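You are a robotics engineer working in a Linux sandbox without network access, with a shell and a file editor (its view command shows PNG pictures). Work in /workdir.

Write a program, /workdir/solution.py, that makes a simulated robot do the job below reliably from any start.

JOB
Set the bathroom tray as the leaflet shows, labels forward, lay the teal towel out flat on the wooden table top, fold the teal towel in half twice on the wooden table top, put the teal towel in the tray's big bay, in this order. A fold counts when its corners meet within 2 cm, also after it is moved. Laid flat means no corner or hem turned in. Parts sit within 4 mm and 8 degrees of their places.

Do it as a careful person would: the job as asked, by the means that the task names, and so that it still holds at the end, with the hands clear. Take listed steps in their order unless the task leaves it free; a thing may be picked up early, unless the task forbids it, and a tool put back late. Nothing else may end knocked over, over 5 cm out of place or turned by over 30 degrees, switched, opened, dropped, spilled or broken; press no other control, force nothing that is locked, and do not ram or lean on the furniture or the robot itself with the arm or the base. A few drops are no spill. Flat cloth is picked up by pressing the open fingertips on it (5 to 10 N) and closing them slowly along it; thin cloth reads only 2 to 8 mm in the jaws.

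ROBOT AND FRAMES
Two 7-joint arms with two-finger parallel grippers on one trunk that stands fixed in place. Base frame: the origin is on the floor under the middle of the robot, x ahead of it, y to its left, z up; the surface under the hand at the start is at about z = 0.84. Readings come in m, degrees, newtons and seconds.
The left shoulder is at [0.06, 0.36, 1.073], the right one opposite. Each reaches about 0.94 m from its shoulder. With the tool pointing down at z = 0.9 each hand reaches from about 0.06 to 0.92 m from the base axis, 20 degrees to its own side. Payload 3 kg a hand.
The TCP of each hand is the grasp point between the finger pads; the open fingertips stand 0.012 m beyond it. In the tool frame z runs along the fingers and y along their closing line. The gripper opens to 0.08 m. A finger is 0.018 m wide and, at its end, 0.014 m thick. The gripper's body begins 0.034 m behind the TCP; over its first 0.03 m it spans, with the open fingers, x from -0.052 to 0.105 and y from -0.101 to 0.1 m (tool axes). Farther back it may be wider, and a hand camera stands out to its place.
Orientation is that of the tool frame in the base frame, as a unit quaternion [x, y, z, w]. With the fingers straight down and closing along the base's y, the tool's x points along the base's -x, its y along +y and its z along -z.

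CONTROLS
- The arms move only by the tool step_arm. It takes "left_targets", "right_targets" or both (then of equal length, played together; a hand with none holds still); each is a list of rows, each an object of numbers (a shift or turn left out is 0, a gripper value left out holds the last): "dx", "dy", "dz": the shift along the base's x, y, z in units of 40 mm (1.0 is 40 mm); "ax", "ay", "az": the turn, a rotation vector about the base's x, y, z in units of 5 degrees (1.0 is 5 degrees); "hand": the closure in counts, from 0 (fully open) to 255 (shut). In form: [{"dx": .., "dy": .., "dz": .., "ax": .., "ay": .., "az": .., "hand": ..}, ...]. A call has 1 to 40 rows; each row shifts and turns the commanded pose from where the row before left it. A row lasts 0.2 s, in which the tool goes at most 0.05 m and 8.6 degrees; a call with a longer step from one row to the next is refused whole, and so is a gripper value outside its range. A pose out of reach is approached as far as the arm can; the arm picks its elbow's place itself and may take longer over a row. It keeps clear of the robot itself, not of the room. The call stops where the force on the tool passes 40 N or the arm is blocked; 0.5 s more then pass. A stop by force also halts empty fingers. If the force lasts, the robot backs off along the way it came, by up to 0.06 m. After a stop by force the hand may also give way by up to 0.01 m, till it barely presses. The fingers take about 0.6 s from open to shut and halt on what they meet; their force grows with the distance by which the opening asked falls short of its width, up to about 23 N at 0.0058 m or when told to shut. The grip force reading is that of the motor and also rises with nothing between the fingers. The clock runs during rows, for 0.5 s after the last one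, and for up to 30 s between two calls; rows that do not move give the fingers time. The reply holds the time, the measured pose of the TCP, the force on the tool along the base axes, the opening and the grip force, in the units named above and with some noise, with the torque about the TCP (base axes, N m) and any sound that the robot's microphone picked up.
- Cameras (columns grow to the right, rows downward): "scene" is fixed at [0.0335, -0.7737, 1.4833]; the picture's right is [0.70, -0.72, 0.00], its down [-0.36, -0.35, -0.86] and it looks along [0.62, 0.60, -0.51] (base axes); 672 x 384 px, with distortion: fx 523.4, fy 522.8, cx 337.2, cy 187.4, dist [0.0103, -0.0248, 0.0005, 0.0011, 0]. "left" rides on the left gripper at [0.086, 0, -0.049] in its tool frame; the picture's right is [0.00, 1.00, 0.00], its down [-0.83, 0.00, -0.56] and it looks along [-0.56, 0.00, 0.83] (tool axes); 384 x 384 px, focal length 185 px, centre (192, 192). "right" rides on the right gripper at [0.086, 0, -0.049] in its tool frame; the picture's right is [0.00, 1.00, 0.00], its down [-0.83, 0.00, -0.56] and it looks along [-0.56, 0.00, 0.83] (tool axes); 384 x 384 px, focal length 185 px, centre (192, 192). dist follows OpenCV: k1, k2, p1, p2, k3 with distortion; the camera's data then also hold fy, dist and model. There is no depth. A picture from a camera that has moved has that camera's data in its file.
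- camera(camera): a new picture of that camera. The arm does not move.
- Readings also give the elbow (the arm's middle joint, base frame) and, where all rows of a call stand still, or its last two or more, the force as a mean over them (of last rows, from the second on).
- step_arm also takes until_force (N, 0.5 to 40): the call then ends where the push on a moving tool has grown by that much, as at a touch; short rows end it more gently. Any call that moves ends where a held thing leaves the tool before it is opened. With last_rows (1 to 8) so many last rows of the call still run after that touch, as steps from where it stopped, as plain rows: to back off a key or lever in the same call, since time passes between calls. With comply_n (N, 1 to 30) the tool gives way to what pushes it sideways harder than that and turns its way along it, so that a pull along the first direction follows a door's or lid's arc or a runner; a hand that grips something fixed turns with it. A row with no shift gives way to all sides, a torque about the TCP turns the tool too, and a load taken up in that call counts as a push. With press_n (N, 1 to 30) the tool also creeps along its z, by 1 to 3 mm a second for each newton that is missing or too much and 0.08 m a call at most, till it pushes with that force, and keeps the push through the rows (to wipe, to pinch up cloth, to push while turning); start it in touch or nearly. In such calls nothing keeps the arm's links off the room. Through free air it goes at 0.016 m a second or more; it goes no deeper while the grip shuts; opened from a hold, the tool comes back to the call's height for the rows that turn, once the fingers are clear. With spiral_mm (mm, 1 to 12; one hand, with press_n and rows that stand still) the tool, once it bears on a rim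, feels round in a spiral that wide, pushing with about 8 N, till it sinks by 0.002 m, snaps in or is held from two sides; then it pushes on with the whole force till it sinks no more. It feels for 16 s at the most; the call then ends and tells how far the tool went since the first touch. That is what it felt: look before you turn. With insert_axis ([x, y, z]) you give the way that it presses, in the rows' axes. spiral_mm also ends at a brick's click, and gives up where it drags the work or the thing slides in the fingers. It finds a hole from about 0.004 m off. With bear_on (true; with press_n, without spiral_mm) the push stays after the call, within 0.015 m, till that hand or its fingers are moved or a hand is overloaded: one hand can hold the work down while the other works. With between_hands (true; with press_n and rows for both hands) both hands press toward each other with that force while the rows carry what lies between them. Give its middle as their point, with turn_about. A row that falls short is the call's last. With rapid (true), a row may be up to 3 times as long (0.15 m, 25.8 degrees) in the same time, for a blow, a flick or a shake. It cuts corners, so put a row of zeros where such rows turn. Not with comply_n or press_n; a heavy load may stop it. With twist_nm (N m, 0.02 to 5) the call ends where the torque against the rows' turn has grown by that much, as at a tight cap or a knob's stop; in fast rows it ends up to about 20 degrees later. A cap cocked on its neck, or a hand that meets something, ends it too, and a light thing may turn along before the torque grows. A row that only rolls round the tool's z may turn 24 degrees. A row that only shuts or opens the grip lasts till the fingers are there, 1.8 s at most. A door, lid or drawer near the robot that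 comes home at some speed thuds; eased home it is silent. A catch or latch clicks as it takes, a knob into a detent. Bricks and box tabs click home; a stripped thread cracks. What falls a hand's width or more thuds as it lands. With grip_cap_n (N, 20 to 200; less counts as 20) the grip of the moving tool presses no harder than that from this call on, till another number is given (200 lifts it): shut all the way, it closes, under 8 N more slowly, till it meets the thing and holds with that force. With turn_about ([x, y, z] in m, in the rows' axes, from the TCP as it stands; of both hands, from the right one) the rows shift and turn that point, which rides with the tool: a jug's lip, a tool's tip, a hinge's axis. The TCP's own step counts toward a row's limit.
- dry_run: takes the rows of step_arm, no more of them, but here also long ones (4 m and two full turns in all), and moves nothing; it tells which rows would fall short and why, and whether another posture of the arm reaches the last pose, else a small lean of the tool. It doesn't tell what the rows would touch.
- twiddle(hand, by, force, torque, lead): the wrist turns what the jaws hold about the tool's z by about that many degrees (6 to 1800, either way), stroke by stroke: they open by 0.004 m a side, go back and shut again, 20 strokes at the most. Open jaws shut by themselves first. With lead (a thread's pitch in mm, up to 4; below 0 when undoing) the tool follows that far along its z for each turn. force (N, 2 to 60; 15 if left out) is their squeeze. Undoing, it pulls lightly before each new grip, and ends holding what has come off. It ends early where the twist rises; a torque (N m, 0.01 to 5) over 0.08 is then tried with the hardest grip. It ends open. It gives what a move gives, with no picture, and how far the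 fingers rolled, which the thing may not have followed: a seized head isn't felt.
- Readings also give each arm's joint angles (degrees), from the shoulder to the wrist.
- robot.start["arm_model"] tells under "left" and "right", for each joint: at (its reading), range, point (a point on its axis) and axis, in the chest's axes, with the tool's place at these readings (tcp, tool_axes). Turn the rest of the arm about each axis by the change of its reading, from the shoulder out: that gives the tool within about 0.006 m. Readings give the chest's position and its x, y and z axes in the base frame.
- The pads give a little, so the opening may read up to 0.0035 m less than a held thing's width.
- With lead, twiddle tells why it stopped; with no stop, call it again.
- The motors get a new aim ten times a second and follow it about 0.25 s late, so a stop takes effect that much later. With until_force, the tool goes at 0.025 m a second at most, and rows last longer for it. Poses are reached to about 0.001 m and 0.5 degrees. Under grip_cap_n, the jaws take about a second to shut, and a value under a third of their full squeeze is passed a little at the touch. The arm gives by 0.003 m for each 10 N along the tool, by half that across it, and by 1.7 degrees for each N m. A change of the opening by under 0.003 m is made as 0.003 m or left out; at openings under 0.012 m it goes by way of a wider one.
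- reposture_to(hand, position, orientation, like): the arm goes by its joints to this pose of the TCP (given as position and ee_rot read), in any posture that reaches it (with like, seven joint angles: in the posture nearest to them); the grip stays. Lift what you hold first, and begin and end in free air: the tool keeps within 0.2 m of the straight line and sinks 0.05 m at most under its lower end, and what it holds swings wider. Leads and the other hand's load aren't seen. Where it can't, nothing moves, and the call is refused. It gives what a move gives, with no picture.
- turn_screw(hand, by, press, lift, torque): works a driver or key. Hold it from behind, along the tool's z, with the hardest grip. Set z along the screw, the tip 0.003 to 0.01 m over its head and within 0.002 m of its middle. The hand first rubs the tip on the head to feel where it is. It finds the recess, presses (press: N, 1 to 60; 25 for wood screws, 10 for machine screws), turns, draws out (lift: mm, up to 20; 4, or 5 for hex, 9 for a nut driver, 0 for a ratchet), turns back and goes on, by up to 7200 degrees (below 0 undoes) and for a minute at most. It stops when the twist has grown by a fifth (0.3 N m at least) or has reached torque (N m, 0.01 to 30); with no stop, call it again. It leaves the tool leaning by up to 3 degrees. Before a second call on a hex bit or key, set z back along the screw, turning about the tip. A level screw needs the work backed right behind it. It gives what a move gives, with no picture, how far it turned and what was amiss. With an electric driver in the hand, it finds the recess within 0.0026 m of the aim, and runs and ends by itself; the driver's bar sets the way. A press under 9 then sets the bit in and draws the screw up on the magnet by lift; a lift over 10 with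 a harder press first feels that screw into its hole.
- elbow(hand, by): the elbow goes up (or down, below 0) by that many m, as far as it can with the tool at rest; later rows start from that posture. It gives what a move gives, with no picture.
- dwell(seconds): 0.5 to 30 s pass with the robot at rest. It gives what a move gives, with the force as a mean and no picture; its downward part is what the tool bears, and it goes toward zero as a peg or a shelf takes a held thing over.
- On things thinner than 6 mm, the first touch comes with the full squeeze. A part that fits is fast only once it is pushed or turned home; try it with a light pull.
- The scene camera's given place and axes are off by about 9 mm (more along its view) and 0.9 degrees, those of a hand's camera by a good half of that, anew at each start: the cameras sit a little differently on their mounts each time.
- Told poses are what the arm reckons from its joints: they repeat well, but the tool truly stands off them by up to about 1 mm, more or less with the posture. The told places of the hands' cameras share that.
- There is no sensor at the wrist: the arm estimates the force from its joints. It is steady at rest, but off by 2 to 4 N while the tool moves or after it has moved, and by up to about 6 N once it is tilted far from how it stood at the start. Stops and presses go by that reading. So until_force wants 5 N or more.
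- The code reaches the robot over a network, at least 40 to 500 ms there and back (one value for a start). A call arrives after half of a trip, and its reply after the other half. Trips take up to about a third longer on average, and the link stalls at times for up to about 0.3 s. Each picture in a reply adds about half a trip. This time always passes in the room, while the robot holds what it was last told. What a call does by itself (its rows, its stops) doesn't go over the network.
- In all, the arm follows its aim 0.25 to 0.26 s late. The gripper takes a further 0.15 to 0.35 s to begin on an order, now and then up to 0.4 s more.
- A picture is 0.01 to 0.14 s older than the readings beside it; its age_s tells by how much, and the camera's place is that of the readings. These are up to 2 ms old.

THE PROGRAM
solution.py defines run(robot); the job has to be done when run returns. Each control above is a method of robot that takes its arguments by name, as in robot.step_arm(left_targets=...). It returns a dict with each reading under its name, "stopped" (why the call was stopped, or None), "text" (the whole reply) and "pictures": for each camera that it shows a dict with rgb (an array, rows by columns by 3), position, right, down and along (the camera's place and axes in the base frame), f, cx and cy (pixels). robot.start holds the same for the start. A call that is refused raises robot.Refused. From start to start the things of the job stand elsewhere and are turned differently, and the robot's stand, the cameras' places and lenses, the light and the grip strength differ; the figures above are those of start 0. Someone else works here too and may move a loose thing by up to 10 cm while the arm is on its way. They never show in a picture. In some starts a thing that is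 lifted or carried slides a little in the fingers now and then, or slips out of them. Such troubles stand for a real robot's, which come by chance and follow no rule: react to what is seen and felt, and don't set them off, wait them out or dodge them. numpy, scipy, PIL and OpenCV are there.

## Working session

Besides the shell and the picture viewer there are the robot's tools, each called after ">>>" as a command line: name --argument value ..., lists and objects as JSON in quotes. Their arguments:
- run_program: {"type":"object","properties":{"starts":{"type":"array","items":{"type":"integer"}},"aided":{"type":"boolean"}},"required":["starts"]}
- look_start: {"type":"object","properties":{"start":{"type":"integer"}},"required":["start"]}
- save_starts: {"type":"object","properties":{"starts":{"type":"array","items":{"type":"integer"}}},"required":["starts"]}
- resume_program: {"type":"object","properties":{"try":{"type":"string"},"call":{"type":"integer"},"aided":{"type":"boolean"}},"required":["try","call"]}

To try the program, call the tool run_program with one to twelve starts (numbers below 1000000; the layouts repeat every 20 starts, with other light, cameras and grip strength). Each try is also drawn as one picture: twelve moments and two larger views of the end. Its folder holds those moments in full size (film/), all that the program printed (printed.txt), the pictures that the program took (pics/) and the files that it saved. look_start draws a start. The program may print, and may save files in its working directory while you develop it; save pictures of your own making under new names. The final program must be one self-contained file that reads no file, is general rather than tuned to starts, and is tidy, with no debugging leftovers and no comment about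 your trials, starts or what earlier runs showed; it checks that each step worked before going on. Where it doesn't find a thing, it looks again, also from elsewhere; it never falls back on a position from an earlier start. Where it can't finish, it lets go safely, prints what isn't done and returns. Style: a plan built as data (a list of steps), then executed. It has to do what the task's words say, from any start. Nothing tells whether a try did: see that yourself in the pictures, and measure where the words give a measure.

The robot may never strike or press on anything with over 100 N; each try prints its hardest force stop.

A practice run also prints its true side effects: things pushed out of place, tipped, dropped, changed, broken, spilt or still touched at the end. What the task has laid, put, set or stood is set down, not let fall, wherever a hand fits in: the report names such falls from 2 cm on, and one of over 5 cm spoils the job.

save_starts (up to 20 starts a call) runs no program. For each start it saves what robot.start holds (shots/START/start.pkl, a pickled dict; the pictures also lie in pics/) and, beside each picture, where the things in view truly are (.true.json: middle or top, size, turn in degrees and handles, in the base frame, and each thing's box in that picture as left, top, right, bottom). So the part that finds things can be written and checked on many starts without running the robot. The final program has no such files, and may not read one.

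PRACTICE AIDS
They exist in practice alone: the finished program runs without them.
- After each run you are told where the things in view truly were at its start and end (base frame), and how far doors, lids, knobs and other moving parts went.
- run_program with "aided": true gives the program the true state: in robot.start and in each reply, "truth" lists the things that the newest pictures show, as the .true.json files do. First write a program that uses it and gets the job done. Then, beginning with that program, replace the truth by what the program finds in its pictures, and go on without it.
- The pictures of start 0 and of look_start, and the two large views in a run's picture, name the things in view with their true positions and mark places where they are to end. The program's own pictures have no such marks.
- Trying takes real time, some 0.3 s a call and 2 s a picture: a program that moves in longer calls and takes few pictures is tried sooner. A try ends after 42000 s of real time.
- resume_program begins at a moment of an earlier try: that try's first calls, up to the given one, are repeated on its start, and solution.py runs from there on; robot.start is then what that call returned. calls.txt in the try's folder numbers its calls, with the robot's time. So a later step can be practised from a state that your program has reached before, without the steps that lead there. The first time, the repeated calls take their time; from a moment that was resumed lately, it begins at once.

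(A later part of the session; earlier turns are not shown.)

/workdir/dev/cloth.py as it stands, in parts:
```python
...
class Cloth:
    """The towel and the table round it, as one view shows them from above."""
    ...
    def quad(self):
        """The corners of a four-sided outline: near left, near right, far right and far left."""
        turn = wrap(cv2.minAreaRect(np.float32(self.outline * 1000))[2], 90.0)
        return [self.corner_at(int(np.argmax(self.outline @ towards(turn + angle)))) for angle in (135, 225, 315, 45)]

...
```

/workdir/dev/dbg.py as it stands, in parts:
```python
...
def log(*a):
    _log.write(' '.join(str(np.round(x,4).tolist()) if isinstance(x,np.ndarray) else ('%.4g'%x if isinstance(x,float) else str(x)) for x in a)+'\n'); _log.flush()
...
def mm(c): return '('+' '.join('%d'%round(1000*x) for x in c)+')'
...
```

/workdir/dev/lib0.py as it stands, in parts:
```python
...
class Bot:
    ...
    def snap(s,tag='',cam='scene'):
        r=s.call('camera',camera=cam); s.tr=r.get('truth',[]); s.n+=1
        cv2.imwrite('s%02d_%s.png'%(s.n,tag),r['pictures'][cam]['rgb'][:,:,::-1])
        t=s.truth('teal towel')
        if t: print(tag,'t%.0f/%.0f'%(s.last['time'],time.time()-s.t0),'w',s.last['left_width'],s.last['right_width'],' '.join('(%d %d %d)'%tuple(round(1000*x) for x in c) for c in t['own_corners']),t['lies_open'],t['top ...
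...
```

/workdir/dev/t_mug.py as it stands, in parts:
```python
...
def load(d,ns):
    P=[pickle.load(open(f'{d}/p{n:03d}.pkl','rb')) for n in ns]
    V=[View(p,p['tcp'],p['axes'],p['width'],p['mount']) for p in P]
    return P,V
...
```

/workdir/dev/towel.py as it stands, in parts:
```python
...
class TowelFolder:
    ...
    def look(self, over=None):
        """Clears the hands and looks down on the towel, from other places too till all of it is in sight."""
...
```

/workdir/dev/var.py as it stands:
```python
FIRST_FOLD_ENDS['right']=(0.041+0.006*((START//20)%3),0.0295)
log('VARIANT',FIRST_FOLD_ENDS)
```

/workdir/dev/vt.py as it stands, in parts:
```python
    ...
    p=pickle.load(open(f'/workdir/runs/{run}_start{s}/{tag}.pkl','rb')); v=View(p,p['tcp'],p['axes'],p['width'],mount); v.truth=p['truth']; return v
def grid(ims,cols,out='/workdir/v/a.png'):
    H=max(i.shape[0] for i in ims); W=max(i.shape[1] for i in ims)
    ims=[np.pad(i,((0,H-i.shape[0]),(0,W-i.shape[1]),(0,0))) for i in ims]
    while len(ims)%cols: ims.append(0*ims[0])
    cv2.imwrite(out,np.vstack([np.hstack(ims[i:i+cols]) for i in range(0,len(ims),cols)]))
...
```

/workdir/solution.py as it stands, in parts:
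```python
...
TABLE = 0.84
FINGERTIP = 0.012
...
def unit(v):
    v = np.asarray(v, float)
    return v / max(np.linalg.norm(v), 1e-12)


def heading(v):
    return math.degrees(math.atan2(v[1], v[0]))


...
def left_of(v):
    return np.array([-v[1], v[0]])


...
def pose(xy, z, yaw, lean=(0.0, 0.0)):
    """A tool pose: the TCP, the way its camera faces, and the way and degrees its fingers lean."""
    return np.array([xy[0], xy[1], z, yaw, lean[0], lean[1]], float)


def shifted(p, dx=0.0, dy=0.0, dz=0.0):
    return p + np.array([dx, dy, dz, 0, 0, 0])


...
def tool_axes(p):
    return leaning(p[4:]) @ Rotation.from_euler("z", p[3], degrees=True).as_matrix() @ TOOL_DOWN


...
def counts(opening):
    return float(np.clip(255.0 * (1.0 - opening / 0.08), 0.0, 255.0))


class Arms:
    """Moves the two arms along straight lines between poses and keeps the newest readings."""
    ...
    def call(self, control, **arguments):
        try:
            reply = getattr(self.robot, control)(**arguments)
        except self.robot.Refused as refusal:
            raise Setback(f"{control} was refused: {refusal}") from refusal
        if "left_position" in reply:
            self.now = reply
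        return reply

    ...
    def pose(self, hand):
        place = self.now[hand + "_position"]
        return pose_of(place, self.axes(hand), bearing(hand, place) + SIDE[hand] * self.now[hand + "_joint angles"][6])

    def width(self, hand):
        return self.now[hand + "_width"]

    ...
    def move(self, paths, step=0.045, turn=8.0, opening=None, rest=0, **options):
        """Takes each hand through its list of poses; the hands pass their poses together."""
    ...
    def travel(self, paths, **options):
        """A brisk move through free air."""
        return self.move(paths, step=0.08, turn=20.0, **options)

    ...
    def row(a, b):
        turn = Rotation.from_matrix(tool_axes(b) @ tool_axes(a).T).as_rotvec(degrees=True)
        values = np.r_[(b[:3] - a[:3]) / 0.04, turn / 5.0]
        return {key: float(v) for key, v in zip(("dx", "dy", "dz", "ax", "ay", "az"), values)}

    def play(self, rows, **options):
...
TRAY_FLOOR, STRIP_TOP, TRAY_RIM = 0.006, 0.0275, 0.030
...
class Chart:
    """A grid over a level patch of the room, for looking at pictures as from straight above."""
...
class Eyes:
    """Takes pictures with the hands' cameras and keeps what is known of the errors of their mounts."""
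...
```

```bash
cd /workdir; sed -n 225,262p dev/towel.py; cat dev/dbgw.py; cat dev/e31.py; cat dev/mkfull.sh dev/mkfinal.sh dev/mk.sh
```

```text
    def has_room(self, hand, pinch):
        """Whether the hand can get to this pinch without meeting the table, the tray or the leaflet behind the towel."""
        p, table = self.off_tray(pinch), block((self.front + 0.5, self.side, TABLE - 0.1, 0.0), (1.0, 2.0, 0.1))
        leaflet = block((self.front + 0.53, self.side - 0.385, TABLE, 0.0), (0.2, 0.44, 0.11))
        return (p[0] > self.front + 0.015 and np.linalg.norm(p[4:]) < 36.0 and reachable(hand, p) and pose_clearance(p, HAND_BODY, [table]) > 0.003
                and pose_clearance(p, hand_points(pinch.opening), [leaflet, *self.setter.blocks()]) > 0.002)

    def allows(self, grasp):
        return all(self.has_room(hand, pinch) for hand, pinch in grasp.pinches.items())

    # Handling

    def rise(self, hands=HANDS):
        low = {hand: self.arms.pose(hand) for hand in hands if self.arms.pose(hand)[2] < 0.99}
        if low:
            self.arms.move({hand: in_reach(hand, shifted(p, max(0.3 - p[0], 0.0), 0.0, 1.02 - p[2])) for hand, p in low.items()})

    def hover(self, pinches):
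        """Brings the open hands over their pinches."""
        ways = {hand: [in_reach(hand, shifted(pinch.pose, dz=z)) for z in (0.17, 0.06)] for hand, pinch in pinches.items()}
        self.arms.travel(ways, opening=next(iter(pinches.values())).opening, rest=1)
        for hand, way in ways.items():
            self.arms.check(hand, way[-1])

    def aim(self, pinches, tips):
        """Hovers, and shifts each pinch by as much as its corner turns out to lie elsewhere."""
        self.hover(pinches)
        for hand, tip in tips.items():
            pinches[hand].pose[:2] += self.close_look(hand, tip, 0.015).tip_offset(tip)

    def take_end(self, tip, hem, inward, bite):
        """The right hand pinches all layers of the folded towel near this tip, with one finger just outside the outermost."""
        pinch = hem_pinch("right", hem, inward, wrap(heading(inward) + 90.0, 180.0), bite)
        self.hover({"right": pinch})
        cloth = self.close_look("right", hem, 0.04)
        cloth.tip_offset(tip)
        shift = inward * cloth.hem_offset(hem, inward)
def tw(s,tag):
    t=TR.get('teal towel'); a=s.arms
    log(' p%d'%NP[0],tag,'t%.0f'%a.now['time'],*([' '.join(mm(c) for c in t['own_corners']),t['lies_open']] if t else []))
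def _after_look(s,r,*a,**k):
    a_=s.cloth().area; c=s.cloth(FLAT if a_>.075 else STRIP if a_>.048 else PACKET); Q=np.array([q.xy for q in c.quad()]); tw(s,'look')
    log('    quad',' '.join(mm(q) for q in Q),'sides',mm(np.linalg.norm(Q-np.roll(Q,-1,0),axis=1)),'bow %.0f area %.0f'%(1e3*max(abs(depth_inside(Q,xy)) for xy in c.outline),1e4*c.area),c.is_whole,'front %.3f side %.3f'%(s.front,s.side))
wrapm(TowelFolder,'look',_after_look)
wrapm(Cloth,'tip_offset',lambda s,r,xy: log('  p%d tip'%NP[0],mm(r),'true'+mm(min(xy+r-np.array(TR['teal towel']['own_corners'])[:,:2],key=np.linalg.norm)) if 'teal towel' in TR else ''))
wrapm(Cloth,'hem_offset',lambda s,r,xy,i: log('  p%d hem'%NP[0],mm(xy),'shift %.0f'%(1e3*r)))
wrapm(TowelFolder,'check_held',None,lambda s,hs,*a: log('  held',*[s.arms.width(h) for h in hs],traceback.extract_stack()[-3].name,'t%.0f'%s.arms.now['time']))
for _n in ('drag_open','take_corner','hang_and_lay','tow','trail','fold_once','fold_twice','stow','let_go'): wrapm(TowelFolder,_n,None,lambda s,*a,_n=_n: log(_n.upper()))
wrapm(Arms,'touch',lambda s,r,p,f,**k: f==7 and log('  stretch',r,np.linalg.norm(s.pose('left')[:2]-s.pose('right')[:2])))
MOCK='m_start' in os.getcwd()
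if MOCK:
    def _poly(kind,least=0.0045):
        def f(s,*a):
            r=s.arms.robot; r.front=x=s.setter.tray[0]-.185; y=s.side-.036; r.least=least
            R=lambda x0,x1,y0,y1:[(x0,y0),(x0,y1),(x1,y1),(x1,y0)]; b=s.setter.tray[:2]+(0,-.046)
            r.poly={'heap':[(x+.02,y-.18),(x+.2,y-.375),(x+.3,y-.28),(x+.27,y-.16),(x+.12,y-.09)],'drag':R(x-.07,min(x+.34,.62 if x<.3 else .7),y-.01,y-.3),'flat':R(x+.03,x+.32,y,y-.412),'strip':R(x+.175,x+.32,y,y-.412),'packet':R(x+.175,x+.32,y-.202,y-.412),'bay':R(b[0]-.105,b[0]+.105,b[1]+.072,b[1]-.072)}[kind]
        return f
    wrapm(TowelFolder,'lay_flat',None,_poly('heap')); wrapm(TowelFolder,'drag_open',None,_poly('drag')); wrapm(TowelFolder,'hang_and_lay',None,_poly('flat'))
    wrapm(TowelFolder,'pinch',None,lambda s,*a: (k:={'fold_once':('strip',.005),'fold_twice':('packet',.009),'stow':('bay',.014)}.get(next((f.name for f in traceback.extract_stack() if f.name in ('fold_once','fold_twice','stow')),''))) and _poly(*k)(s))
wrapm(TowelFolder,'pinch',None,lambda s,P,*a: log('  pinch',*[np.round(p.pose*[1e3,1e3,1e3,1,1,1]).astype(int) for p in P.values()]))
wrapm(TowelFolder,'take',None,lambda s,g: log('TAKE','top' if g.pinches['left'].doubt else 'short' if g.short else 'long',*[mm(t.pose[:2]) for t in g.pinches.values()]))
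wrapm(TowelFolder,'check_held',None,lambda s,hs,*a: any(s.arms.now[h+'_joint angles'][3]>166 for h in hs) and log('   CRAMPED',*[np.round(s.arms.now[h+'_joint angles']).astype(int) for h in hs],traceback.extract_stack()[-4].name))
import re,glob
def restore(a):
    E=Eyes(a); T=TraySetter(a,E); W=TowelFolder(a,E,T); T.busy='left'
    for f in sorted(glob.glob('/workdir/runs/0[2-9]*_start%d/log.txt'%START)):
        for l in open(f):
            if l.startswith('tray '):
                h=l.split()[1]; t,m=[np.array(eval(x)) for x in re.findall(r'\[[^\]]*\]',l)]
                if h not in E.mounts: E.mounts[h]=m; T.tray=T.first_tray=t
    T.places={p:tplace(p) for p in PARTS}
    return E,T,W
def make_plan(setter,folder):
    return [Step("lay the towel flat", folder.lay_flat, folder.lies_flat, folder.let_go, 1),
        Step("fold the towel once", folder.fold_once, partial(folder.lies, STRIP), folder.let_go, 1),
        Step("fold the towel again", folder.fold_twice, partial(folder.lies, PACKET), folder.let_go, 2)]
@guarded
def run(a):
    E,T,W=restore(a); log('CHECK')
    a.travel(REST)
    if not MOCK:
        t=T.next_transfer(ORANGE); T.use(t.hand); T.go(t.hand,backed(t.take.pose),t.part.opening); T.take(t); T.set_down(t,T.carry(t)); T.park()
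    else: E.mounts['right']=np.zeros(6)
    _on=T.on_tray; T.on_tray=lambda p: _on(p)-((0.0,0.31,0.006,0.0) if p[3]==180.0 else 0.0)
    execute(make_plan(T,W)); log('END')
#!/bin/bash
X="dev/cloth.py dev/towel.py dev/main.py" /workdir/dev/mk.sh dev/dbgw.py dev/full.py "$@"
#!/bin/bash
cd /workdir; cat dev/{core,see,find,room,tray,cloth,towel,main}.py > solution.py; python3 -m py_compile solution.py && wc -l solution.py
#!/bin/bash
cd /workdir; cat dev/core.py dev/see.py dev/find.py dev/room.py dev/tray.py ${X:-} dev/dbg.py dev/dbgt.py "$@" > solution.py; python3 -m py_compile solution.py && wc -l solution.py
```

```bash
cd /workdir; cmp solution.py dev/final_066.py && echo same; cat > dev/tv2.py <<'E'
"""tv2.py half cols file.png ... -> v/a.png: top-down crops round the teal towel from a run's own pictures (no truth)"""
import sys,json,cv2,numpy as np
half=float(sys.argv[1]); N=500; ims=[]
for f in sys.argv[3:]:
    im=cv2.imread(f); p=json.load(open(f[:-4]+'.json')); A=np.array([p['right'],p['down'],p['along']]).T; o=np.array(p['position'])
    h=cv2.cvtColor(im,cv2.COLOR_BGR2HSV); m=np.uint8((h[...,0]>75)&(h[...,0]<95)&(h[...,1]>90)&(h[...,2]>60)); n,l,s,c=cv2.connectedComponentsWithStats(m); k=1+np.argmax(s[1:,4])
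    d=A@np.array([(c[k,0]-191.5)/p['f'],(c[k,1]-191.5)/p['f'],1]); c=(o+d*(.858-o[2])/d[2])[:2]
    g=np.linspace(half,-half,N); P=np.stack([*np.meshgrid(c[0]+g,c[1]+g,indexing='ij'),np.full((N,N),.858)],-1); L=(P-o)@A; uv=np.float32(191.5+p['f']*L[...,:2]/L[...,2:])
    im=cv2.remap(im,uv[...,0],uv[...,1],cv2.INTER_CUBIC); im=np.uint8(np.clip(im*1.25,0,255))
    cv2.putText(im,f.split('start')[1].replace('/pics',''),(3,12),0,.45,(0,255,255),1); ims.append(im)
c=int(sys.argv[2]); ims+=[0*ims[0]]*(-len(ims)%c); cv2.imwrite('/workdir/v/a.png',np.vstack([np.hstack(ims[i:i+c]) for i in range(0,len(ims),c)]))
E
cat runs/066_start2005/pics/282_right.json | head -c 600; python3 dev/tv2.py .14 3 runs/066_start2005/pics/{269,271,282}_right.png $(ls runs/066_start2011/pics/*_right.png | tail -3)
```

```text
same
{"position": [0.5041, 0.0155, 1.2481], "right": [-0.0007, 1.0, -0.001], "down": [1.0, 0.0007, -0.0006], "along": [-0.0006, -0.001, -1.0], "f": 185.3, "cx": 192.0, "cy": 192.0, "age_s": 0.017}
```

View /workdir/v/a.png

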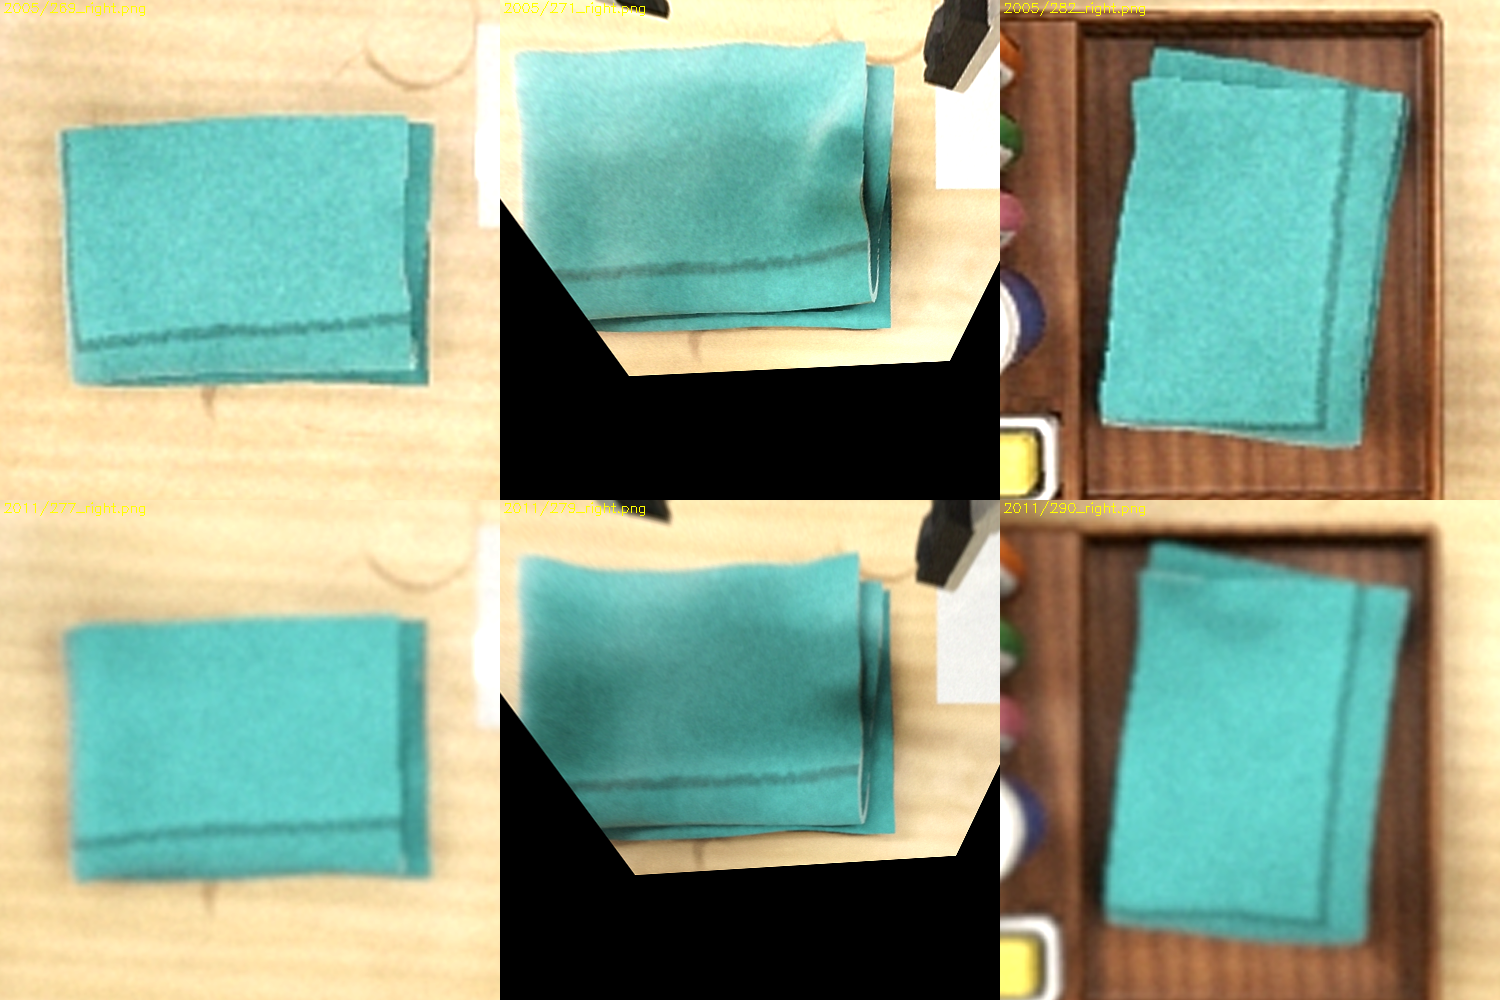

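```bash
cd /workdir; cat dev/core.py | sed -n 1,330p
```

```text
import itertools
import math
from dataclasses import dataclass
from functools import partial
from typing import Callable

import cv2
import numpy as np
from scipy import ndimage, optimize
from scipy.sparse import csgraph
from scipy.spatial.transform import Rotation

HANDS = ("left", "right")
SHOULDER = {"left": np.array([0.06, 0.36, 1.073]), "right": np.array([0.06, -0.36, 1.073])}
SIDE = {"left": 1.0, "right": -1.0}
TOOL_DOWN = np.diag([-1.0, 1.0, -1.0])
TABLE = 0.84
FINGERTIP = 0.012
WRIST_NEAR, WRIST_REACH = 0.183, 0.705
ELBOW_UP = [-26.0, -45.0, 0.0, 142.0, 0.0, 83.0, -36.0]
ELBOW_OUT = [25.0, -57.0, -35.0, 141.0, -27.0, 92.0, -6.0]
ELBOW_WIDE = [25.0, -15.0, -55.0, 132.0, -10.0, 57.0, -150.0]


class Setback(Exception):
    """A step did not work out; it may be tried again."""


def other_than(hand):
    return HANDS[hand == "left"]


def unit(v):
    v = np.asarray(v, float)
    return v / max(np.linalg.norm(v), 1e-12)


def heading(v):
    return math.degrees(math.atan2(v[1], v[0]))


def towards(degrees):
    return np.array([math.cos(math.radians(degrees)), math.sin(math.radians(degrees))])


def left_of(v):
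    return np.array([-v[1], v[0]])


def wrap(angle, period=360.0):
    return (angle + period / 2) % period - period / 2


def turned(v, degrees):
    """The plane vector or vectors v, turned about the origin."""
    c, s = towards(degrees)
    return np.asarray(v, float) @ np.array([[c, s], [-s, c]])


def pose(xy, z, yaw, lean=(0.0, 0.0)):
    """A tool pose: the TCP, the way its camera faces, and the way and degrees its fingers lean."""
    return np.array([xy[0], xy[1], z, yaw, lean[0], lean[1]], float)


def shifted(p, dx=0.0, dy=0.0, dz=0.0):
    return p + np.array([dx, dy, dz, 0, 0, 0])


def leaning(lean):
    """The turn that swings the lower end of an upright thing this way, by so many degrees."""
    return Rotation.from_rotvec([lean[1], -lean[0], 0.0], degrees=True).as_matrix()


def tool_axes(p):
    return leaning(p[4:]) @ Rotation.from_euler("z", p[3], degrees=True).as_matrix() @ TOOL_DOWN


def pose_of(place, axes, about):
    """The pose of a tool with these axes, with its yaw within half a turn of the given one."""
    lean = unit(axes[:2, 2]) * math.degrees(math.acos(np.clip(-axes[2, 2], -1, 1)))
    return pose(place, place[2], about + wrap(heading(leaning(-lean) @ -axes[:, 0]) - about), lean)


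def bearing(hand, xy):
    return heading(np.asarray(xy[:2]) - SHOULDER[hand][:2])


def wrist_angles(hand, p):
    """About what the last two joints read at this pose with the elbow up: the wrist's bend, and its turn (-209 to 119)."""
    axes = tool_axes(p)
    along, centre = axes[:, 2], p[:3] - 0.207 * axes[:, 2] - SHOULDER[hand]
    forearm, outward = np.r_[unit(centre[:2]), 0.0], np.zeros(3)
    for _ in range(5):
        outward = unit(outward + unit(forearm - forearm @ along * along))
        wrist = centre - 0.088 * outward
        span = np.linalg.norm(wrist)
        slope = math.asin(wrist[2] / span) - math.acos(min((span ** 2 + 0.0476) / (0.7856 * span), 1.0)) - 0.2116
        forearm = np.r_[unit(wrist[:2]) * math.cos(slope), math.sin(slope)]
    upright = SIDE[hand] * (p[3] - bearing(hand, p))
    turn = SIDE[hand] * heading(-outward @ axes)
    return math.degrees(math.acos(forearm @ along)), upright + wrap(turn - upright)


def easy_yaw(hand, xy, yaw, period=360.0):
    """The equivalent of the yaw that is nearest to the middle of the wrist's range."""
    middle = bearing(hand, xy) - 45.0 * SIDE[hand]
    return middle + wrap(yaw - middle, period)


def wrist_distance(hand, p):
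    along = tool_axes(p)[:, 2]
    v = p[:3] - 0.207 * along - SHOULDER[hand]
    axial = v @ along
    return math.hypot(math.sqrt(max(v @ v - axial * axial, 0.0)) - 0.088, axial)


def in_reach(hand, p):
    """The pose, leaning away from the shoulder as far as is needed to reach it."""
    p = p.copy()
    for _ in range(70):
        if wrist_distance(hand, p) <= WRIST_REACH:
            break
        p[4:] += towards(bearing(hand, p))
    return p


def counts(opening):
    return float(np.clip(255.0 * (1.0 - opening / 0.08), 0.0, 255.0))


class Arms:
    """Moves the two arms along straight lines between poses and keeps the newest readings."""

    def __init__(self, robot):
        self.robot = robot
        self.now = robot.start

    def call(self, control, **arguments):
        try:
            reply = getattr(self.robot, control)(**arguments)
        except self.robot.Refused as refusal:
            raise Setback(f"{control} was refused: {refusal}") from refusal
        if "left_position" in reply:
            self.now = reply
        return reply

    def axes(self, hand):
        return Rotation.from_quat(self.now[hand + "_ee_rot"]).as_matrix()

    def pose(self, hand):
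        place = self.now[hand + "_position"]
        return pose_of(place, self.axes(hand), bearing(hand, place) + SIDE[hand] * self.now[hand + "_joint angles"][6])

    def width(self, hand):
        return self.now[hand + "_width"]

    def push(self, hand):
        return self.now[hand + "_ft_force"][2]

    def move(self, paths, step=0.045, turn=8.0, opening=None, rest=0, **options):
        """Takes each hand through its list of poses; the hands pass their poses together."""
        paths = {h: [self.pose(h)] + list(np.atleast_2d(path)) for h, path in paths.items()}
        rows = {h: [] for h in paths}
        for leg in range(1, len(next(iter(paths.values())))):
            spans = [path[leg] - path[leg - 1] for path in paths.values()]
            need = max(max(np.linalg.norm(s[:3]) / step, np.linalg.norm(s[3:]) / turn) for s in spans)
            for hand, path in paths.items():
                stops = np.linspace(path[leg - 1], path[leg], max(1, math.ceil(need - 1e-6)) + 1)
                rows[hand] += [self.row(a, b) for a, b in zip(stops, stops[1:])]
        for hand_rows in rows.values():
            hand_rows += [{} for _ in range(rest)]
            if opening is not None:
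                hand_rows[0]["hand"] = counts(opening)
        if step > 0.05 or turn > 8.3:
            options["rapid"] = True
        return self.play(rows, **options)

    def travel(self, paths, **options):
        """A brisk move through free air."""
        return self.move(paths, step=0.08, turn=20.0, **options)

    @staticmethod
    def row(a, b):
        turn = Rotation.from_matrix(tool_axes(b) @ tool_axes(a).T).as_rotvec(degrees=True)
        values = np.r_[(b[:3] - a[:3]) / 0.04, turn / 5.0]
        return {key: float(v) for key, v in zip(("dx", "dy", "dz", "ax", "ay", "az"), values)}

    def play(self, rows, **options):
        for first in range(0, len(next(iter(rows.values()))), 40):
            reply = self.call("step_arm", **{h + "_targets": r[first:first + 40] for h, r in rows.items()}, **options)
            if reply["stopped"]:
                if "left the tool" in reply["stopped"] or "until_force" not in options:
                    raise Setback(reply["stopped"])
                break
        return reply

    def touch(self, paths, force, step=0.004):
        """Moves slowly till the push on the hand has grown by the force; tells whether it did."""
        return bool(self.move(paths, step=step, until_force=force)["stopped"])

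    def straighten(self, hand, posture):
        """With the hand in free air, brings its arm near to this posture where the elbow has wandered."""
        if abs(self.now[hand + "_joint angles"][0] - posture[0]) > 25.0:
            self.call("reposture_to", hand=hand, position=list(self.now[hand + "_position"]),
                      orientation=list(self.now[hand + "_ee_rot"]), like=posture)

    def grip(self, hands, openings, **options):
        """Takes the fingers through these openings with the arms at rest."""
        return self.play({h: [{"hand": counts(o)} for o in np.atleast_1d(openings)] for h in hands}, **options)

    def miss(self, hand, goal):
        """How far the hand stands from the pose: in m and in degrees."""
        turn = Rotation.from_matrix(tool_axes(goal) @ self.axes(hand).T).magnitude()
        return np.linalg.norm(self.pose(hand)[:3] - goal[:3]), math.degrees(turn)

    def check(self, hand, goal):
        distance, angle = self.miss(hand, goal)
        if distance > 0.008 or angle > 4.0:
            raise Setback(f"the {hand} hand fell short of its goal")
```

```bash
cd /workdir; cat dev/dbg.py dev/dbgt.py dev/full.py; sed -n 262,276p dev/towel.py; tail -8 runs/066_start2005/calls.txt; for r in 049 050 051 052 053; do for d in runs/${r}_*; do echo == $d; grep -v quad $d/log.txt | tail -9 | cut -c1-150; done; done
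```

```text
# ---- debugging only
import time, os, pickle, traceback
_log=open('log.txt','a'); _t0=time.time(); START=int(os.getcwd().split('start')[-1].split('_')[0])
def log(*a):
    _log.write(' '.join(str(np.round(x,4).tolist()) if isinstance(x,np.ndarray) else ('%.4g'%x if isinstance(x,float) else str(x)) for x in a)+'\n'); _log.flush()
STD=('position','ee_rot','ft_force','moment','width','gripper_force','joint angles','elbow','joints allow','chest','time','mean force','stops so far')
_call=Arms.call; TR={}; NP=[0]
def _dcall(s,control,**k):
    r=_call(s,control,**k)
    for t in r.get('truth') or []: TR[t['name']]=t
    if control!='camera':
        n=[l[:210] for l in r['text'].split('\n') if l and not any(x in l.split(':')[0] for x in STD)]
        n=[l for l in n if 'changed by as much as was asked' not in l]
        if n: log('   NOTE',n,'w',r['left_width'],r['right_width'])
        for h in HANDS:
            q=r[h+'_joint angles']
            if h+'_targets' in k and (q[6]>116 or q[6]<-206): log('   JOINTS',h,q)
    return r
Arms.call=_dcall
def mm(c): return '('+' '.join('%d'%round(1000*x) for x in c)+')'
def towel(a,tag):
    t=TR['teal towel']
    log(tag,'t%.0f/%.0f'%(a.now['time'],time.time()-_t0),'w',a.width('left'),a.width('right'),' '.join(mm(c) for c in t['own_corners']),t['lies_open'],t['top_z'])
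    return np.array(t['own_corners'])
def snap(a,tag,cam='scene'):
    p=a.call('camera',camera=cam)['pictures'][cam]; NP[0]+=1
    cv2.imwrite('s%02d_%s.png'%(NP[0],tag),p['rgb'][:,:,::-1]); return p
def guarded(f):
    def run(robot):
        for t in robot.start.get('truth') or []: TR[t['name']]=t
        a=Arms(robot)
        try: f(a)
        except Setback as e: log('SETBACK',e,[f.name+':%d'%f.lineno for f in traceback.extract_tb(e.__traceback__)][2:],a.pose('left'),a.pose('right')); snap(a,'fail')
        except Exception:
            log(traceback.format_exc())
            if 'm_start' in os.getcwd(): raise
    return run
NM=dict(zip(PARTS,['shampoo refill','shower gel refill','body lotion refill','tooth mug','lemon soap','china soap dish','mug cover']))
_look=Eyes.look
def _dlook(s,hand):
    a=s.arms; p=a.call('camera',camera=hand)['pictures'][hand]; NP[0]+=1
    pickle.dump(dict(p,hand=hand,tcp=np.array(a.now[hand+'_position']),axes=a.axes(hand),width=a.width(hand),truth=dict(TR),mount=s.mounts.get(hand,np.zeros(6)),caller=traceback.extract_stack()[-2].name),open('p%03d.pkl'%NP[0],'wb'))
    return View(p,a.now[hand+'_position'],a.axes(hand),a.width(hand),s.mounts.get(hand,np.zeros(6)))
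Eyes.look=_dlook
def tplace(part):
    t=TR.get(NM[part])
    if t is None: return np.full(4,np.nan)
    return np.r_[t['centre'][:2],t['centre'][2]-part.height/2,t['yaw']-90*(part.kind=='bottle')]
def terr(part,p):
    if is_askew(p):
        t=TR.get(NM[part],{}); return 'ASKEW %.0f to %.0f true %s err %s'%(np.linalg.norm(p[4:]),heading(-p[4:]),t.get('tilt'),mm(placed(np.array([[0,0,part.height/2]]),p)[0]-t.get('centre',0)))
    e=p-tplace(part)
    if np.isnan(e[0]): return ''
    return mm(e[:3])+(' %.0f'%wrap(e[3],360 if part.kind=='bottle' else 180) if part.kind in('bottle','bar') else '')+(' TILT%s'%TR[NM[part]]['tilt'] if TR[NM[part]].get('tilt') else '')
def wrapm(cls,name,after=None,before=None):
    f=getattr(cls,name)
    def g(s,*a,**k):
        if before: before(s,*a,**k)
        r=f(s,*a,**k)
        if after: after(s,r,*a,**k)
        return r
    setattr(cls,name,g)
wrapm(TraySetter,'adopt',lambda s,r,views,part,*a: log(' p%d loc'%NP[0],part.name,terr(part,s.places[part]) if r else 'NOT FOUND'))
wrapm(TraySetter,'view_tray',lambda s,r,h: log('tray',h,s.tray,s.eyes.mounts[h]))
wrapm(TraySetter,'approach',lambda s,t,w: log('t%.0f'%s.arms.now['time'],'TRANSFER',t.hand,t.part.name,'cost %.1f'%t.cost,'yaw %.0f->%.0f lean %.0f'%(t.take.pose[3],t.put.pose[3],np.linalg.norm(t.take.pose[4:]))+(' then %.0f'%np.linalg.norm(t.put.pose[4:]) if is_askew(s.places[t.part]) else ''),'to',mm(local(t.goal[:3],s.tray)[0])))
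wrapm(TraySetter,'take',lambda s,r,t: log('  took w',s.arms.width(t.hand),np.round((s.arms.pose(t.hand)-t.take.pose)*[1e3,1e3,1e3,1,1,1],1)))
0 and wrapm(TraySetter,'follow_tray',lambda s,r,v: log('  follow',np.round((s.tray-s._t)*[1e3,1e3,1e3,1],1)),lambda s,v: setattr(s,'_t',s.tray))
wrapm(TraySetter,'lower',lambda s,r,hand,put,st: log('  landed',np.round((put-s._put)[:2]*1e3,1),np.round(r*1e3,1)))
wrapm(TraySetter,'carry',lambda s,r,t: setattr(s,'_put',r))
wrapm(Arms,'straighten',lambda s,r,h,p: s._j!=s.now[h+'_joint angles'] and log('  straighten',h,s._j,s.now[h+'_joint angles']),lambda s,h,p: setattr(s,'_j',s.now[h+'_joint angles']))
wrapm(TraySetter,'tap',lambda s,r,*a: log('  tap %.1f'%(r*1e3)))
def print(*a):
    log('>>',*a)
    import sys
    if sys.exc_info()[0] not in (None,Setback): log('BUG',traceback.format_exc())
_si=Setback.__init__
def _sinit(s,*a):
    _si(s,*a); log('   RAISE',[f.name+':%d'%f.lineno for f in traceback.extract_stack()[-6:-1] if f.name!='g'])
Setback.__init__=_sinit
wrapm(TraySetter,'check',lambda s,r,p: log('CHECK t%.0f/%.0f'%(s.arms.now['time'],time.time()-_t0),*[terr(p,s.seat(p)) for p in PARTS]))
for _c in (TraySetter,TowelFolder): wrapm(_c,'let_go',None,lambda s: (log('   at',*[np.round(s.arms.pose(h)*[1e3,1e3,1e3,1,1,1]).astype(int) for h in HANDS],*[s.arms.width(h) for h in HANDS]),snap(s.arms,'fail')))
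_mp=make_plan
def make_plan(*a):
    P=_mp(*a)
    for s in P[-4:]: s.tries=4
    return P
_c2=Arms.call
def _limit(s,c,**k):
    if time.time()-_t0>7000 and not MOCK: raise RuntimeError('real time is up')
    return _c2(s,c,**k)
Arms.call=_limit
_run=run
def run(robot):
    for t in robot.start.get('truth') or []: TR[t['name']]=t
    try: _run(robot)
    except Exception:
        log(traceback.format_exc())
        if MOCK: raise
    log('END real %.0f'%(time.time()-_t0))
        shift = inward * cloth.hem_offset(hem, inward)
        pinch.pose[:2] += shift
        self.pinch({"right": pinch})
        return hem + shift

    def pinch(self, pinches):
        """Presses the fingertips on the cloth and closes them slowly."""
        bite = next(iter(pinches.values())).bite
        starts = {hand: backed(self.off_tray(pinch), pinch.doubt) for hand, pinch in pinches.items()}
        self.arms.move({hand: [shifted(start, dz=0.025), start] for hand, start in starts.items()}, step=0.025)
        try:
            self.arms.play({hand: pinch.rows(1.0) for hand, pinch in pinches.items()}, press_n=bite.press)
        except Setback:
            # A hard spot under the closing fingers, or a pleat that slips between them, ends the call early.
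            share = min(self.arms.width(hand) / pinch.opening for hand, pinch in pinches.items())
237 433.5 s step_arm
238 434.9 s step_arm
239 436.7 s step_arm
240 438.1 s step_arm
241 439.8 s step_arm
242 439.9 s camera
243 442.6 s step_arm
244 444.3 s reposture_to
== runs/049_start714
  held 0.0123 carry t394
  held 0.0123 carry t400
 p3 look t405 (555 127 852) (541 127 849) (524 130 868) (556 127 857) 0.27
SMOOTH
 p4 look t421 (579 114 852) (565 116 849) (567 115 867) (580 113 858) 0.27
True
SMOOTH
 p5 look t437 (646 74 859) (640 79 871) (665 60 877) (655 68 865) 0.2
END
== runs/050_start714
 p3 look t405 (556 126 852) (543 126 849) (523 129 868) (557 126 857) 0.27
SMOOTH
 p4 look t422 (556 126 851) (543 126 849) (526 130 868) (557 126 857) 0.27
True
SMOOTH
 p5 look t438 (556 126 852) (543 126 849) (532 129 868) (557 126 857) 0.27
SMOOTH
 p6 look t454 (586 116 852) (575 117 849) (572 119 868) (586 115 858) 0.27
END
== runs/051_start714
  held 0.0125 carry t395
  held 0.0125 carry t401
 p3 look t405 (552 127 853) (540 126 849) (522 130 869) (554 126 858) 0.26
SMOOTH
 p4 look t415 (568 123 853) (556 122 849) (541 128 866) (570 122 858) 0.27
True
SMOOTH
 p5 look t424 (583 117 853) (571 118 849) (559 124 866) (585 116 858) 0.27
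END
== runs/052_start714
  p2 hem (546 -486) shift -1
  pinch [546, -456, 864, 0, 0, 12]
  held 0.0139 pinch t388
  held 0.0127 carry t389
  held 0.0123 carry t395
  held 0.0123 carry t401
 p3 look t406 (568 124 852) (555 124 849) (552 125 867) (571 122 857) 0.26
True
END
== runs/053_start714
  held 0.0153 pinch t389
  held 0.0123 carry t390
  held 0.012 carry t396
  held 0.0121 carry t402
 p3 look t408 (569 124 853) (557 125 849) (557 124 867) (572 124 858) 0.27
True
SMOOTH
 p4 look t417 (554 128 853) (542 128 849) (539 128 867) (556 128 858) 0.27
END
```

```bash
cd /workdir; for r in 049 050 051; do grep -n -A16 "def smooth" runs/${r}_start714/solution.py | cut -c1-190; tail -14 runs/${r}_start714/solution.py | cut -c1-200; done; grep -n "TRAY_FLOOR\|BAY_OUTLINE =" dev/find.py | head; cat dev/cloth.py
```

```text
1989:    def smooth(self):
1990-        """Skims the shut fingertips over the stowed towel toward its corners, so that the pleat from the pinch goes out."""
1991-        near_left, _, _, far_left = self.tips(STOWED)
1992-        along, way = unit(far_left - near_left), []
1993-        for inset in SMOOTH_INSETS:
1994-            end = pose(far_left - 0.014 * along - inset * left_of(along), TABLE + TRAY_FLOOR + SMOOTH_HEIGHT + FINGERTIP, heading(along) + 90.0)
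1995-            start = shifted(end, *(-0.11 * along))
1996-            if self.has_room("right", Pinch(start, 0.0)) and self.has_room("right", Pinch(end, 0.0)):
1997-                way += [shifted(start, dz=0.03), start, end, shifted(end, dz=0.03)]
1998-        if way:
1999-            self.arms.travel({"right": shifted(way[0], dz=0.1)}, opening=0.0, rest=1)
2000-            self.arms.move({"right": way[0]})
2001-            self.arms.move({"right": way[1:]}, step=0.012)
2002-            self.look(self.cloth(STOWED).middle)
2003-
2004-    def let_go(self):
2005-        """After a setback: sets down on the table what the hands still hold of the towel, and looks at it."""
    except Exception:
        log(traceback.format_exc())
        if MOCK: raise
    log('END real %.0f'%(time.time()-_t0))
import os; os.environ['SRC']='/workdir/runs/048_start714/log.txt'
exec(open('/workdir/dev/e24.py').read().split('@guarded')[0])
@guarded
def run(a):
    E,T,W=restore(a); log('CHECK'); VAR=eval(open('/workdir/dev/var.py').read()); globals().update(VAR)
    W.view=E.look('right'); tw(W,'look')
    W.stow(); log(W.lies_stowed())
    for h in VAR.get('MORE',()):
        globals()['SMOOTH_HEIGHT']=h; W.smooth()
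    log('END')
1989:    def smooth(self):
1990-        """Skims the shut fingertips over the stowed towel toward its corners, so that the pleat from the pinch goes out."""
1991-        near_left, _, _, far_left = self.tips(STOWED)
1992-        along, way = unit(far_left - near_left), []
1993-        for inset in SMOOTH_INSETS:
1994-            end = pose(far_left - 0.014 * along - inset * left_of(along), TABLE + TRAY_FLOOR + SMOOTH_HEIGHT + FINGERTIP, heading(along) + 90.0)
1995-            start = shifted(end, *(-0.11 * along))
1996-            if self.has_room("right", Pinch(start, 0.0)) and self.has_room("right", Pinch(end, 0.0)):
1997-                way += [shifted(start, dz=0.03), start, end, shifted(end, dz=0.03)]
1998-        if way:
1999-            self.arms.travel({"right": shifted(way[0], dz=0.1)}, opening=0.0, rest=1)
2000-            self.arms.move({"right": way[0]})
2001-            self.arms.move({"right": way[1:]}, step=0.012)
2002-            self.look(self.cloth(STOWED).middle)
2003-
2004-    def let_go(self):
2005-        """After a setback: sets down on the table what the hands still hold of the towel, and looks at it."""
    except Exception:
        log(traceback.format_exc())
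        if MOCK: raise
    log('END real %.0f'%(time.time()-_t0))
import os; os.environ['SRC']='/workdir/runs/048_start714/log.txt'
exec(open('/workdir/dev/e24.py').read().split('@guarded')[0])
@guarded
def run(a):
    E,T,W=restore(a); log('CHECK'); VAR=eval(open('/workdir/dev/var.py').read()); globals().update(VAR)
    W.view=E.look('right'); tw(W,'look')
    W.stow(); log(W.lies_stowed())
    for h in VAR.get('MORE',()):
        globals()['SMOOTH_HEIGHT']=h; W.smooth()
    log('END')
1989:    def smooth(self):
1990-        """Gives the stowed towel's top layer a light, short pull toward its corner, which takes out what is left of the pinch's pleat."""
1991-        near_left, _, _, far_left = self.tips(STOWED)
1992-        along = unit(far_left - near_left)
1993-        start = pose(far_left - 0.046 * along - 0.022 * left_of(along), TABLE + TRAY_FLOOR + SMOOTH_HEIGHT + FINGERTIP, heading(along) + 90.0)
1994-        end = shifted(start, *(SMOOTH_PULL * along))
1995-        if self.has_room("right", Pinch(start, 0.0)) and self.has_room("right", Pinch(end, 0.0)):
1996-            self.arms.travel({"right": [shifted(start, dz=0.14), shifted(start, dz=0.04)]}, opening=0.0, rest=1)
1997-            self.arms.move({"right": start}, step=0.01)
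1998-            self.arms.move({"right": end}, step=0.004)
1999-            self.look(self.cloth(STOWED).middle)
2000-
2001-    def let_go(self):
2002-        """After a setback: sets down on the table what the hands still hold of the towel, and looks at it."""
2003-        holding = [hand for hand in HANDS if 0.0015 < self.arms.width(hand) < 0.025]
2004-        if any(self.arms.pose(hand)[2] > TABLE + 0.07 or self.arms.pose(hand)[0] < self.front for hand in holding):
2005-            hand, other = holding[-1], other_than(holding[-1])
    except Exception:
        log(traceback.format_exc())
        if MOCK: raise
    log('END real %.0f'%(time.time()-_t0))
import os; os.environ['SRC']='/workdir/runs/048_start714/log.txt'
exec(open('/workdir/dev/e24.py').read().split('@guarded')[0])
@guarded
def run(a):
    E,T,W=restore(a); log('CHECK'); VAR=eval(open('/workdir/dev/var.py').read()); globals().update(VAR)
    W.view=E.look('right'); tw(W,'look')
    W.stow(); log(W.lies_stowed())
    for h in VAR.get('MORE',()):
        globals()['SMOOTH_HEIGHT']=h; W.smooth()
    log('END')
4:BAY_OUTLINE = slab(0.264, 0.192) + [0.0, -0.046]
5:TRAY_FLOOR, STRIP_TOP, TRAY_RIM = 0.006, 0.0275, 0.030
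102:    Part(f"{colour} bottle", "bottle", colour, (0.032, 0.032, 0.096), 0.095, 0.092, (x, STRIP_Y, TRAY_FLOOR, 180.0), 0.0215)
106:MUG = Part("mug", "cup", "blue", (0.054, 0.054, 0.082), 0.082, 0.076, (HOLES[3][0], STRIP_Y, TRAY_FLOOR, 0.0), 0.0215)


TOWEL_LENGTH, TOWEL_WIDTH = 0.412, 0.29
OUTLINE_STEP = 0.002


@dataclass
class Corner:
    """A tip of the towel's outline; its flaw tells how little it looks like a flat corner of the cloth."""
    xy: np.ndarray
    ahead: np.ndarray
    behind: np.ndarray
    index: int
    flaw: float


@dataclass(frozen=True)
class Shape:
    """How the towel should lie: its sides, the height of its outline, and by how much a side may be off."""
    length: float
    width: float
    height: float
    leeway: float


class Cloth:
    """The towel and the table round it, as one view shows them from above."""

    def __init__(self, view, chart, z):
        self.chart = chart
        teal = chart.of(view, view.colour("teal"), z)
        self.seen = np.isfinite(teal)
        self.wood = chart.of(view, view.colour("wood"), TABLE) > 0.5
        self.light = chart.of(view, view.tones[..., 2], z)
        patches = cv2.morphologyEx(np.uint8(teal > 0.5), cv2.MORPH_CLOSE, np.ones((5, 5)))
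        contours = cv2.findContours(patches, cv2.RETR_EXTERNAL, cv2.CHAIN_APPROX_NONE)[0]
        contour = max(contours, key=cv2.contourArea, default=None)
        self.area = 0.0 if contour is None else cv2.contourArea(contour) * chart.cell ** 2
        if self.area < 0.0015:
            raise Setback("the towel was not found")
        ring = ndimage.gaussian_filter1d(chart.place(contour[:, 0, ::-1]), 1.5, axis=0, mode="wrap")
        run = np.cumsum(np.linalg.norm(ring - np.roll(ring, 1, 0), axis=1))
        self.outline = np.array([np.interp(np.arange(0.0, run[-1], OUTLINE_STEP), run, axis, period=run[-1]) for axis in ring.T]).T
        self.inside = chart.mask(self.outline)

    @property
    def middle(self):
        return self.chart.xy[self.inside].mean(0)

    @property
    def is_whole(self):
        """Whether all of the outline was in sight."""
        return not np.any(ndimage.binary_dilation(self.inside, iterations=3) & ~self.seen)

    def near(self, xy, radius):
        return np.linalg.norm(self.chart.xy - xy, axis=2) < radius

    def is_bare(self, xy, radius):
        return self.wood[self.near(xy, radius)].mean() > 0.97

    def table_front(self):
        """The x of the table's front edge."""
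        top = (self.wood | self.inside).sum(1) / np.maximum(self.seen.sum(1), 1)
        return self.chart.place((np.argmax(top > 0.5), 0))[0]

    def corner_at(self, index):
        middles, ways, crook = [], [], 0.0
        for sense in (1, -1):
            side = self.outline.take(index + sense * np.arange(4, 21), 0, mode="wrap")
            middles.append(side.mean(0))
            _, spread, axes = np.linalg.svd(side - middles[-1])
            ways.append(axes[0] * np.sign(axes[0] @ (side[-1] - side[0])))
            crook += spread[1] / math.sqrt(len(side))
        tip = self.outline[index]
        angle = wrap(heading(ways[1]) - heading(ways[0]))
        if 40.0 < angle < 140.0:
            tip = middles[0] + ways[0] * np.linalg.solve(np.c_[ways[0], -ways[1]], middles[1] - middles[0])[0]
        patch = self.near(tip + 0.025 * unit(ways[0] + ways[1]), 0.013) & self.seen
        shading = self.light[patch].std() if patch.any() else 1.0
        flaw = abs(angle - 90.0) / 35 + crook / 0.004 + np.linalg.norm(tip - self.outline[index]) / 0.012 + shading / 0.12
        return Corner(tip, ways[0], ways[1], index, flaw)

    def corners(self):
        """The tips of the outline that are in sight, the likeliest corners first."""
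        ahead, behind = (np.roll(self.outline, k, 0) - self.outline for k in (-12, 12))
        bulge = np.sum(ahead[:, ::-1] * [-1, 1] * behind, 1) > 0
        sharp = np.where(bulge, -np.linalg.norm(ahead - behind, axis=1), -1.0)
        tips = np.flatnonzero((sharp == ndimage.maximum_filter1d(sharp, 25, mode="wrap")) & (sharp > -0.043))
        found = [self.corner_at(index) for index in tips if self.seen[self.near(self.outline[index], 0.008)].all()]
        return sorted(found, key=lambda corner: corner.flaw)

    def tip_pairs(self):
        """The pairs of tips, in their order round the outline, with their flaw: how little they look like the ends of a hem."""
        found = []
        for first, second in itertools.permutations(self.corners(), 2):
            run = (second.index - first.index) % len(self.outline)
            chord = np.linalg.norm(second.xy - first.xy)
            misfit = run * OUTLINE_STEP - chord + abs((TOWEL_WIDTH if chord < TOWEL_WIDTH + 0.025 else TOWEL_LENGTH) - chord)
            if run <= len(self.outline) / 2:
                found.append((first.flaw + second.flaw + misfit / 0.04, first, second))
        return sorted(found, key=lambda pair: pair[0])

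    def spot_near(self, xy):
        """The place near this one that lies best inside the outline for both fingers to stand on the cloth."""
        depth = (ndimage.distance_transform_edt(self.inside) * self.chart.cell)[self.inside]
        spots = self.chart.xy[self.inside]
        distance = np.linalg.norm(spots - xy, axis=1)
        return spots[np.argmax(np.minimum(depth, 0.03) - 0.1 * distance - 3.0 * np.maximum(distance - 0.044, 0.0))]

    def quad(self):
        """The corners of a four-sided outline: near left, near right, far right and far left."""
        turn = wrap(cv2.minAreaRect(np.float32(self.outline * 1000))[2], 90.0)
        return [self.corner_at(int(np.argmax(self.outline @ towards(turn + angle)))) for angle in (135, 225, 315, 45)]

    def has_shape(self, shape):
        """Whether the outline is a rectangle of this size, with no corner or hem turned in or sticking out."""
        tips = np.array([corner.xy for corner in self.quad()])
        sides = np.sort(np.linalg.norm(tips - np.roll(tips, 1, 0), axis=1))
        bow = max(abs(depth_inside(tips, xy)) for xy in self.outline)
        error = np.abs(sides - np.repeat([shape.width, shape.length], 2)).max()
        return error < shape.leeway and bow < 0.018 and self.area > 0.9 * shape.length * shape.width

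    def tip_offset(self, xy):
        """How far from this place the tip lies that was seen there; none for a tip too blunt to be told again."""
        if np.linalg.norm(self.outline - xy, axis=1).min() > 0.02:
            raise Setback("the towel's corner is not where it should be")
        offsets = (corner.xy - xy for corner in self.corners())
        return next((offset for offset in offsets if np.linalg.norm(offset) < 0.015), np.zeros(2))

    def hem_offset(self, xy, inward):
        """How far inward of this place the outline passes."""
        along, aside = ((self.outline - xy) @ np.c_[inward, left_of(inward)]).T
        near = along[(np.abs(aside) < 0.012) & (np.abs(along) < 0.03)]
        if not len(near):
            raise Setback("the towel's hem is not where it should be")
        return near.min()
```

```bash
cd /workdir; cp -r dev dev_bak_2330; cat > dev/e32.py <<'E'
def corners(a,tag):
    snap(a,tag,'right'); C=np.array(TR['teal towel']['own_corners'])[[1,0,3,2]]; D=(C-C[0])*1e3
    log(tag,'t%.0f'%a.now['time'],mm(C[0]),'u %3d %3d %3d v %3d %3d %3d z %2d %2d %2d'%(*D[1:,0],*D[1:,1],*D[1:,2]),'max %.1f'%(1e3*max(np.linalg.norm((p-q)[:2]) for p in C for q in C)))
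    return C
def spread(a,tip,along,back=.085,inset=.022,h_in=.018,h_out=.022,opening=.07,first=.012,rows=10):
    tilt=math.degrees(math.asin((h_out-h_in)/(opening-first)))
    start=pose(tip-back*along-inset*left_of(along),TABLE+TRAY_FLOOR+h_in+FINGERTIP+(first/2+.01)*math.sin(math.radians(tilt)),heading(along)+90,along*tilt)
    closing=tool_axes(start)[:,1]; closing=closing*np.sign(closing[:2]@along)
    a.travel({'right':[shifted(start,dz=.14),shifted(start,dz=.04)]},opening=first,rest=2); f0=np.array(a.now['right_ft_force'])
    a.move({'right':start},step=.01,rest=2); log('  down',np.array(a.now['right_ft_force'])-f0); snap(a,'down','right')
    s=(opening-first)/rows
    a.play({'right':[Arms.row(start,shifted(start,*(closing*s/2)))|{'hand':counts(first+s*(k+1))} for k in range(rows)]+[{},{}]})
    log('  open',np.array(a.now['right_ft_force'])-f0,a.width('right')); corners(a,'open')
    a.move({'right':shifted(a.pose('right'),dz=.06)},step=.02)
@guarded
def run(a):
    home=a.pose('right'); E=Eyes(a); C=corners(a,'start')
    for kind,k in eval(open('/workdir/dev/var.py').read()):
        c=Cloth(E.look('right'),Chart(C[0,:2]-.3,C[0,:2]+.1,.0015),TABLE+.02); Q=np.array([q.xy for q in c.quad()]); along=unit(Q[2]+Q[3]-Q[0]-Q[1])
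        log(kind,k,'heading %.0f'%heading(along)); globals()[kind](a,C[3,:2],along,**k)
        a.travel({'right':[shifted(a.pose('right'),dz=.1),home]},opening=.08,rest=1); C=corners(a,'after')
    log('END')
E
echo "[('spread',{})]" > dev/var.py
X="dev/cloth.py dev/towel.py dev/main.py" dev/mk.sh dev/e32.py; sed -n 225,244p runs/066_start2005/calls.txt
```

```text
2241 solution.py
225 408.9 s step_arm
226 410.4 s step_arm
227 412.0 s step_arm
228 413.3 s step_arm
229 414.9 s step_arm
230 415.0 s camera
231 417.6 s step_arm
232 417.6 s camera
233 418.8 s step_arm
234 421.6 s step_arm
235 422.6 s step_arm
236 427.9 s step_arm
237 433.5 s step_arm
238 434.9 s step_arm
239 436.7 s step_arm
240 438.1 s step_arm
241 439.8 s step_arm
242 439.9 s camera
243 442.6 s step_arm
244 444.3 s reposture_to
```

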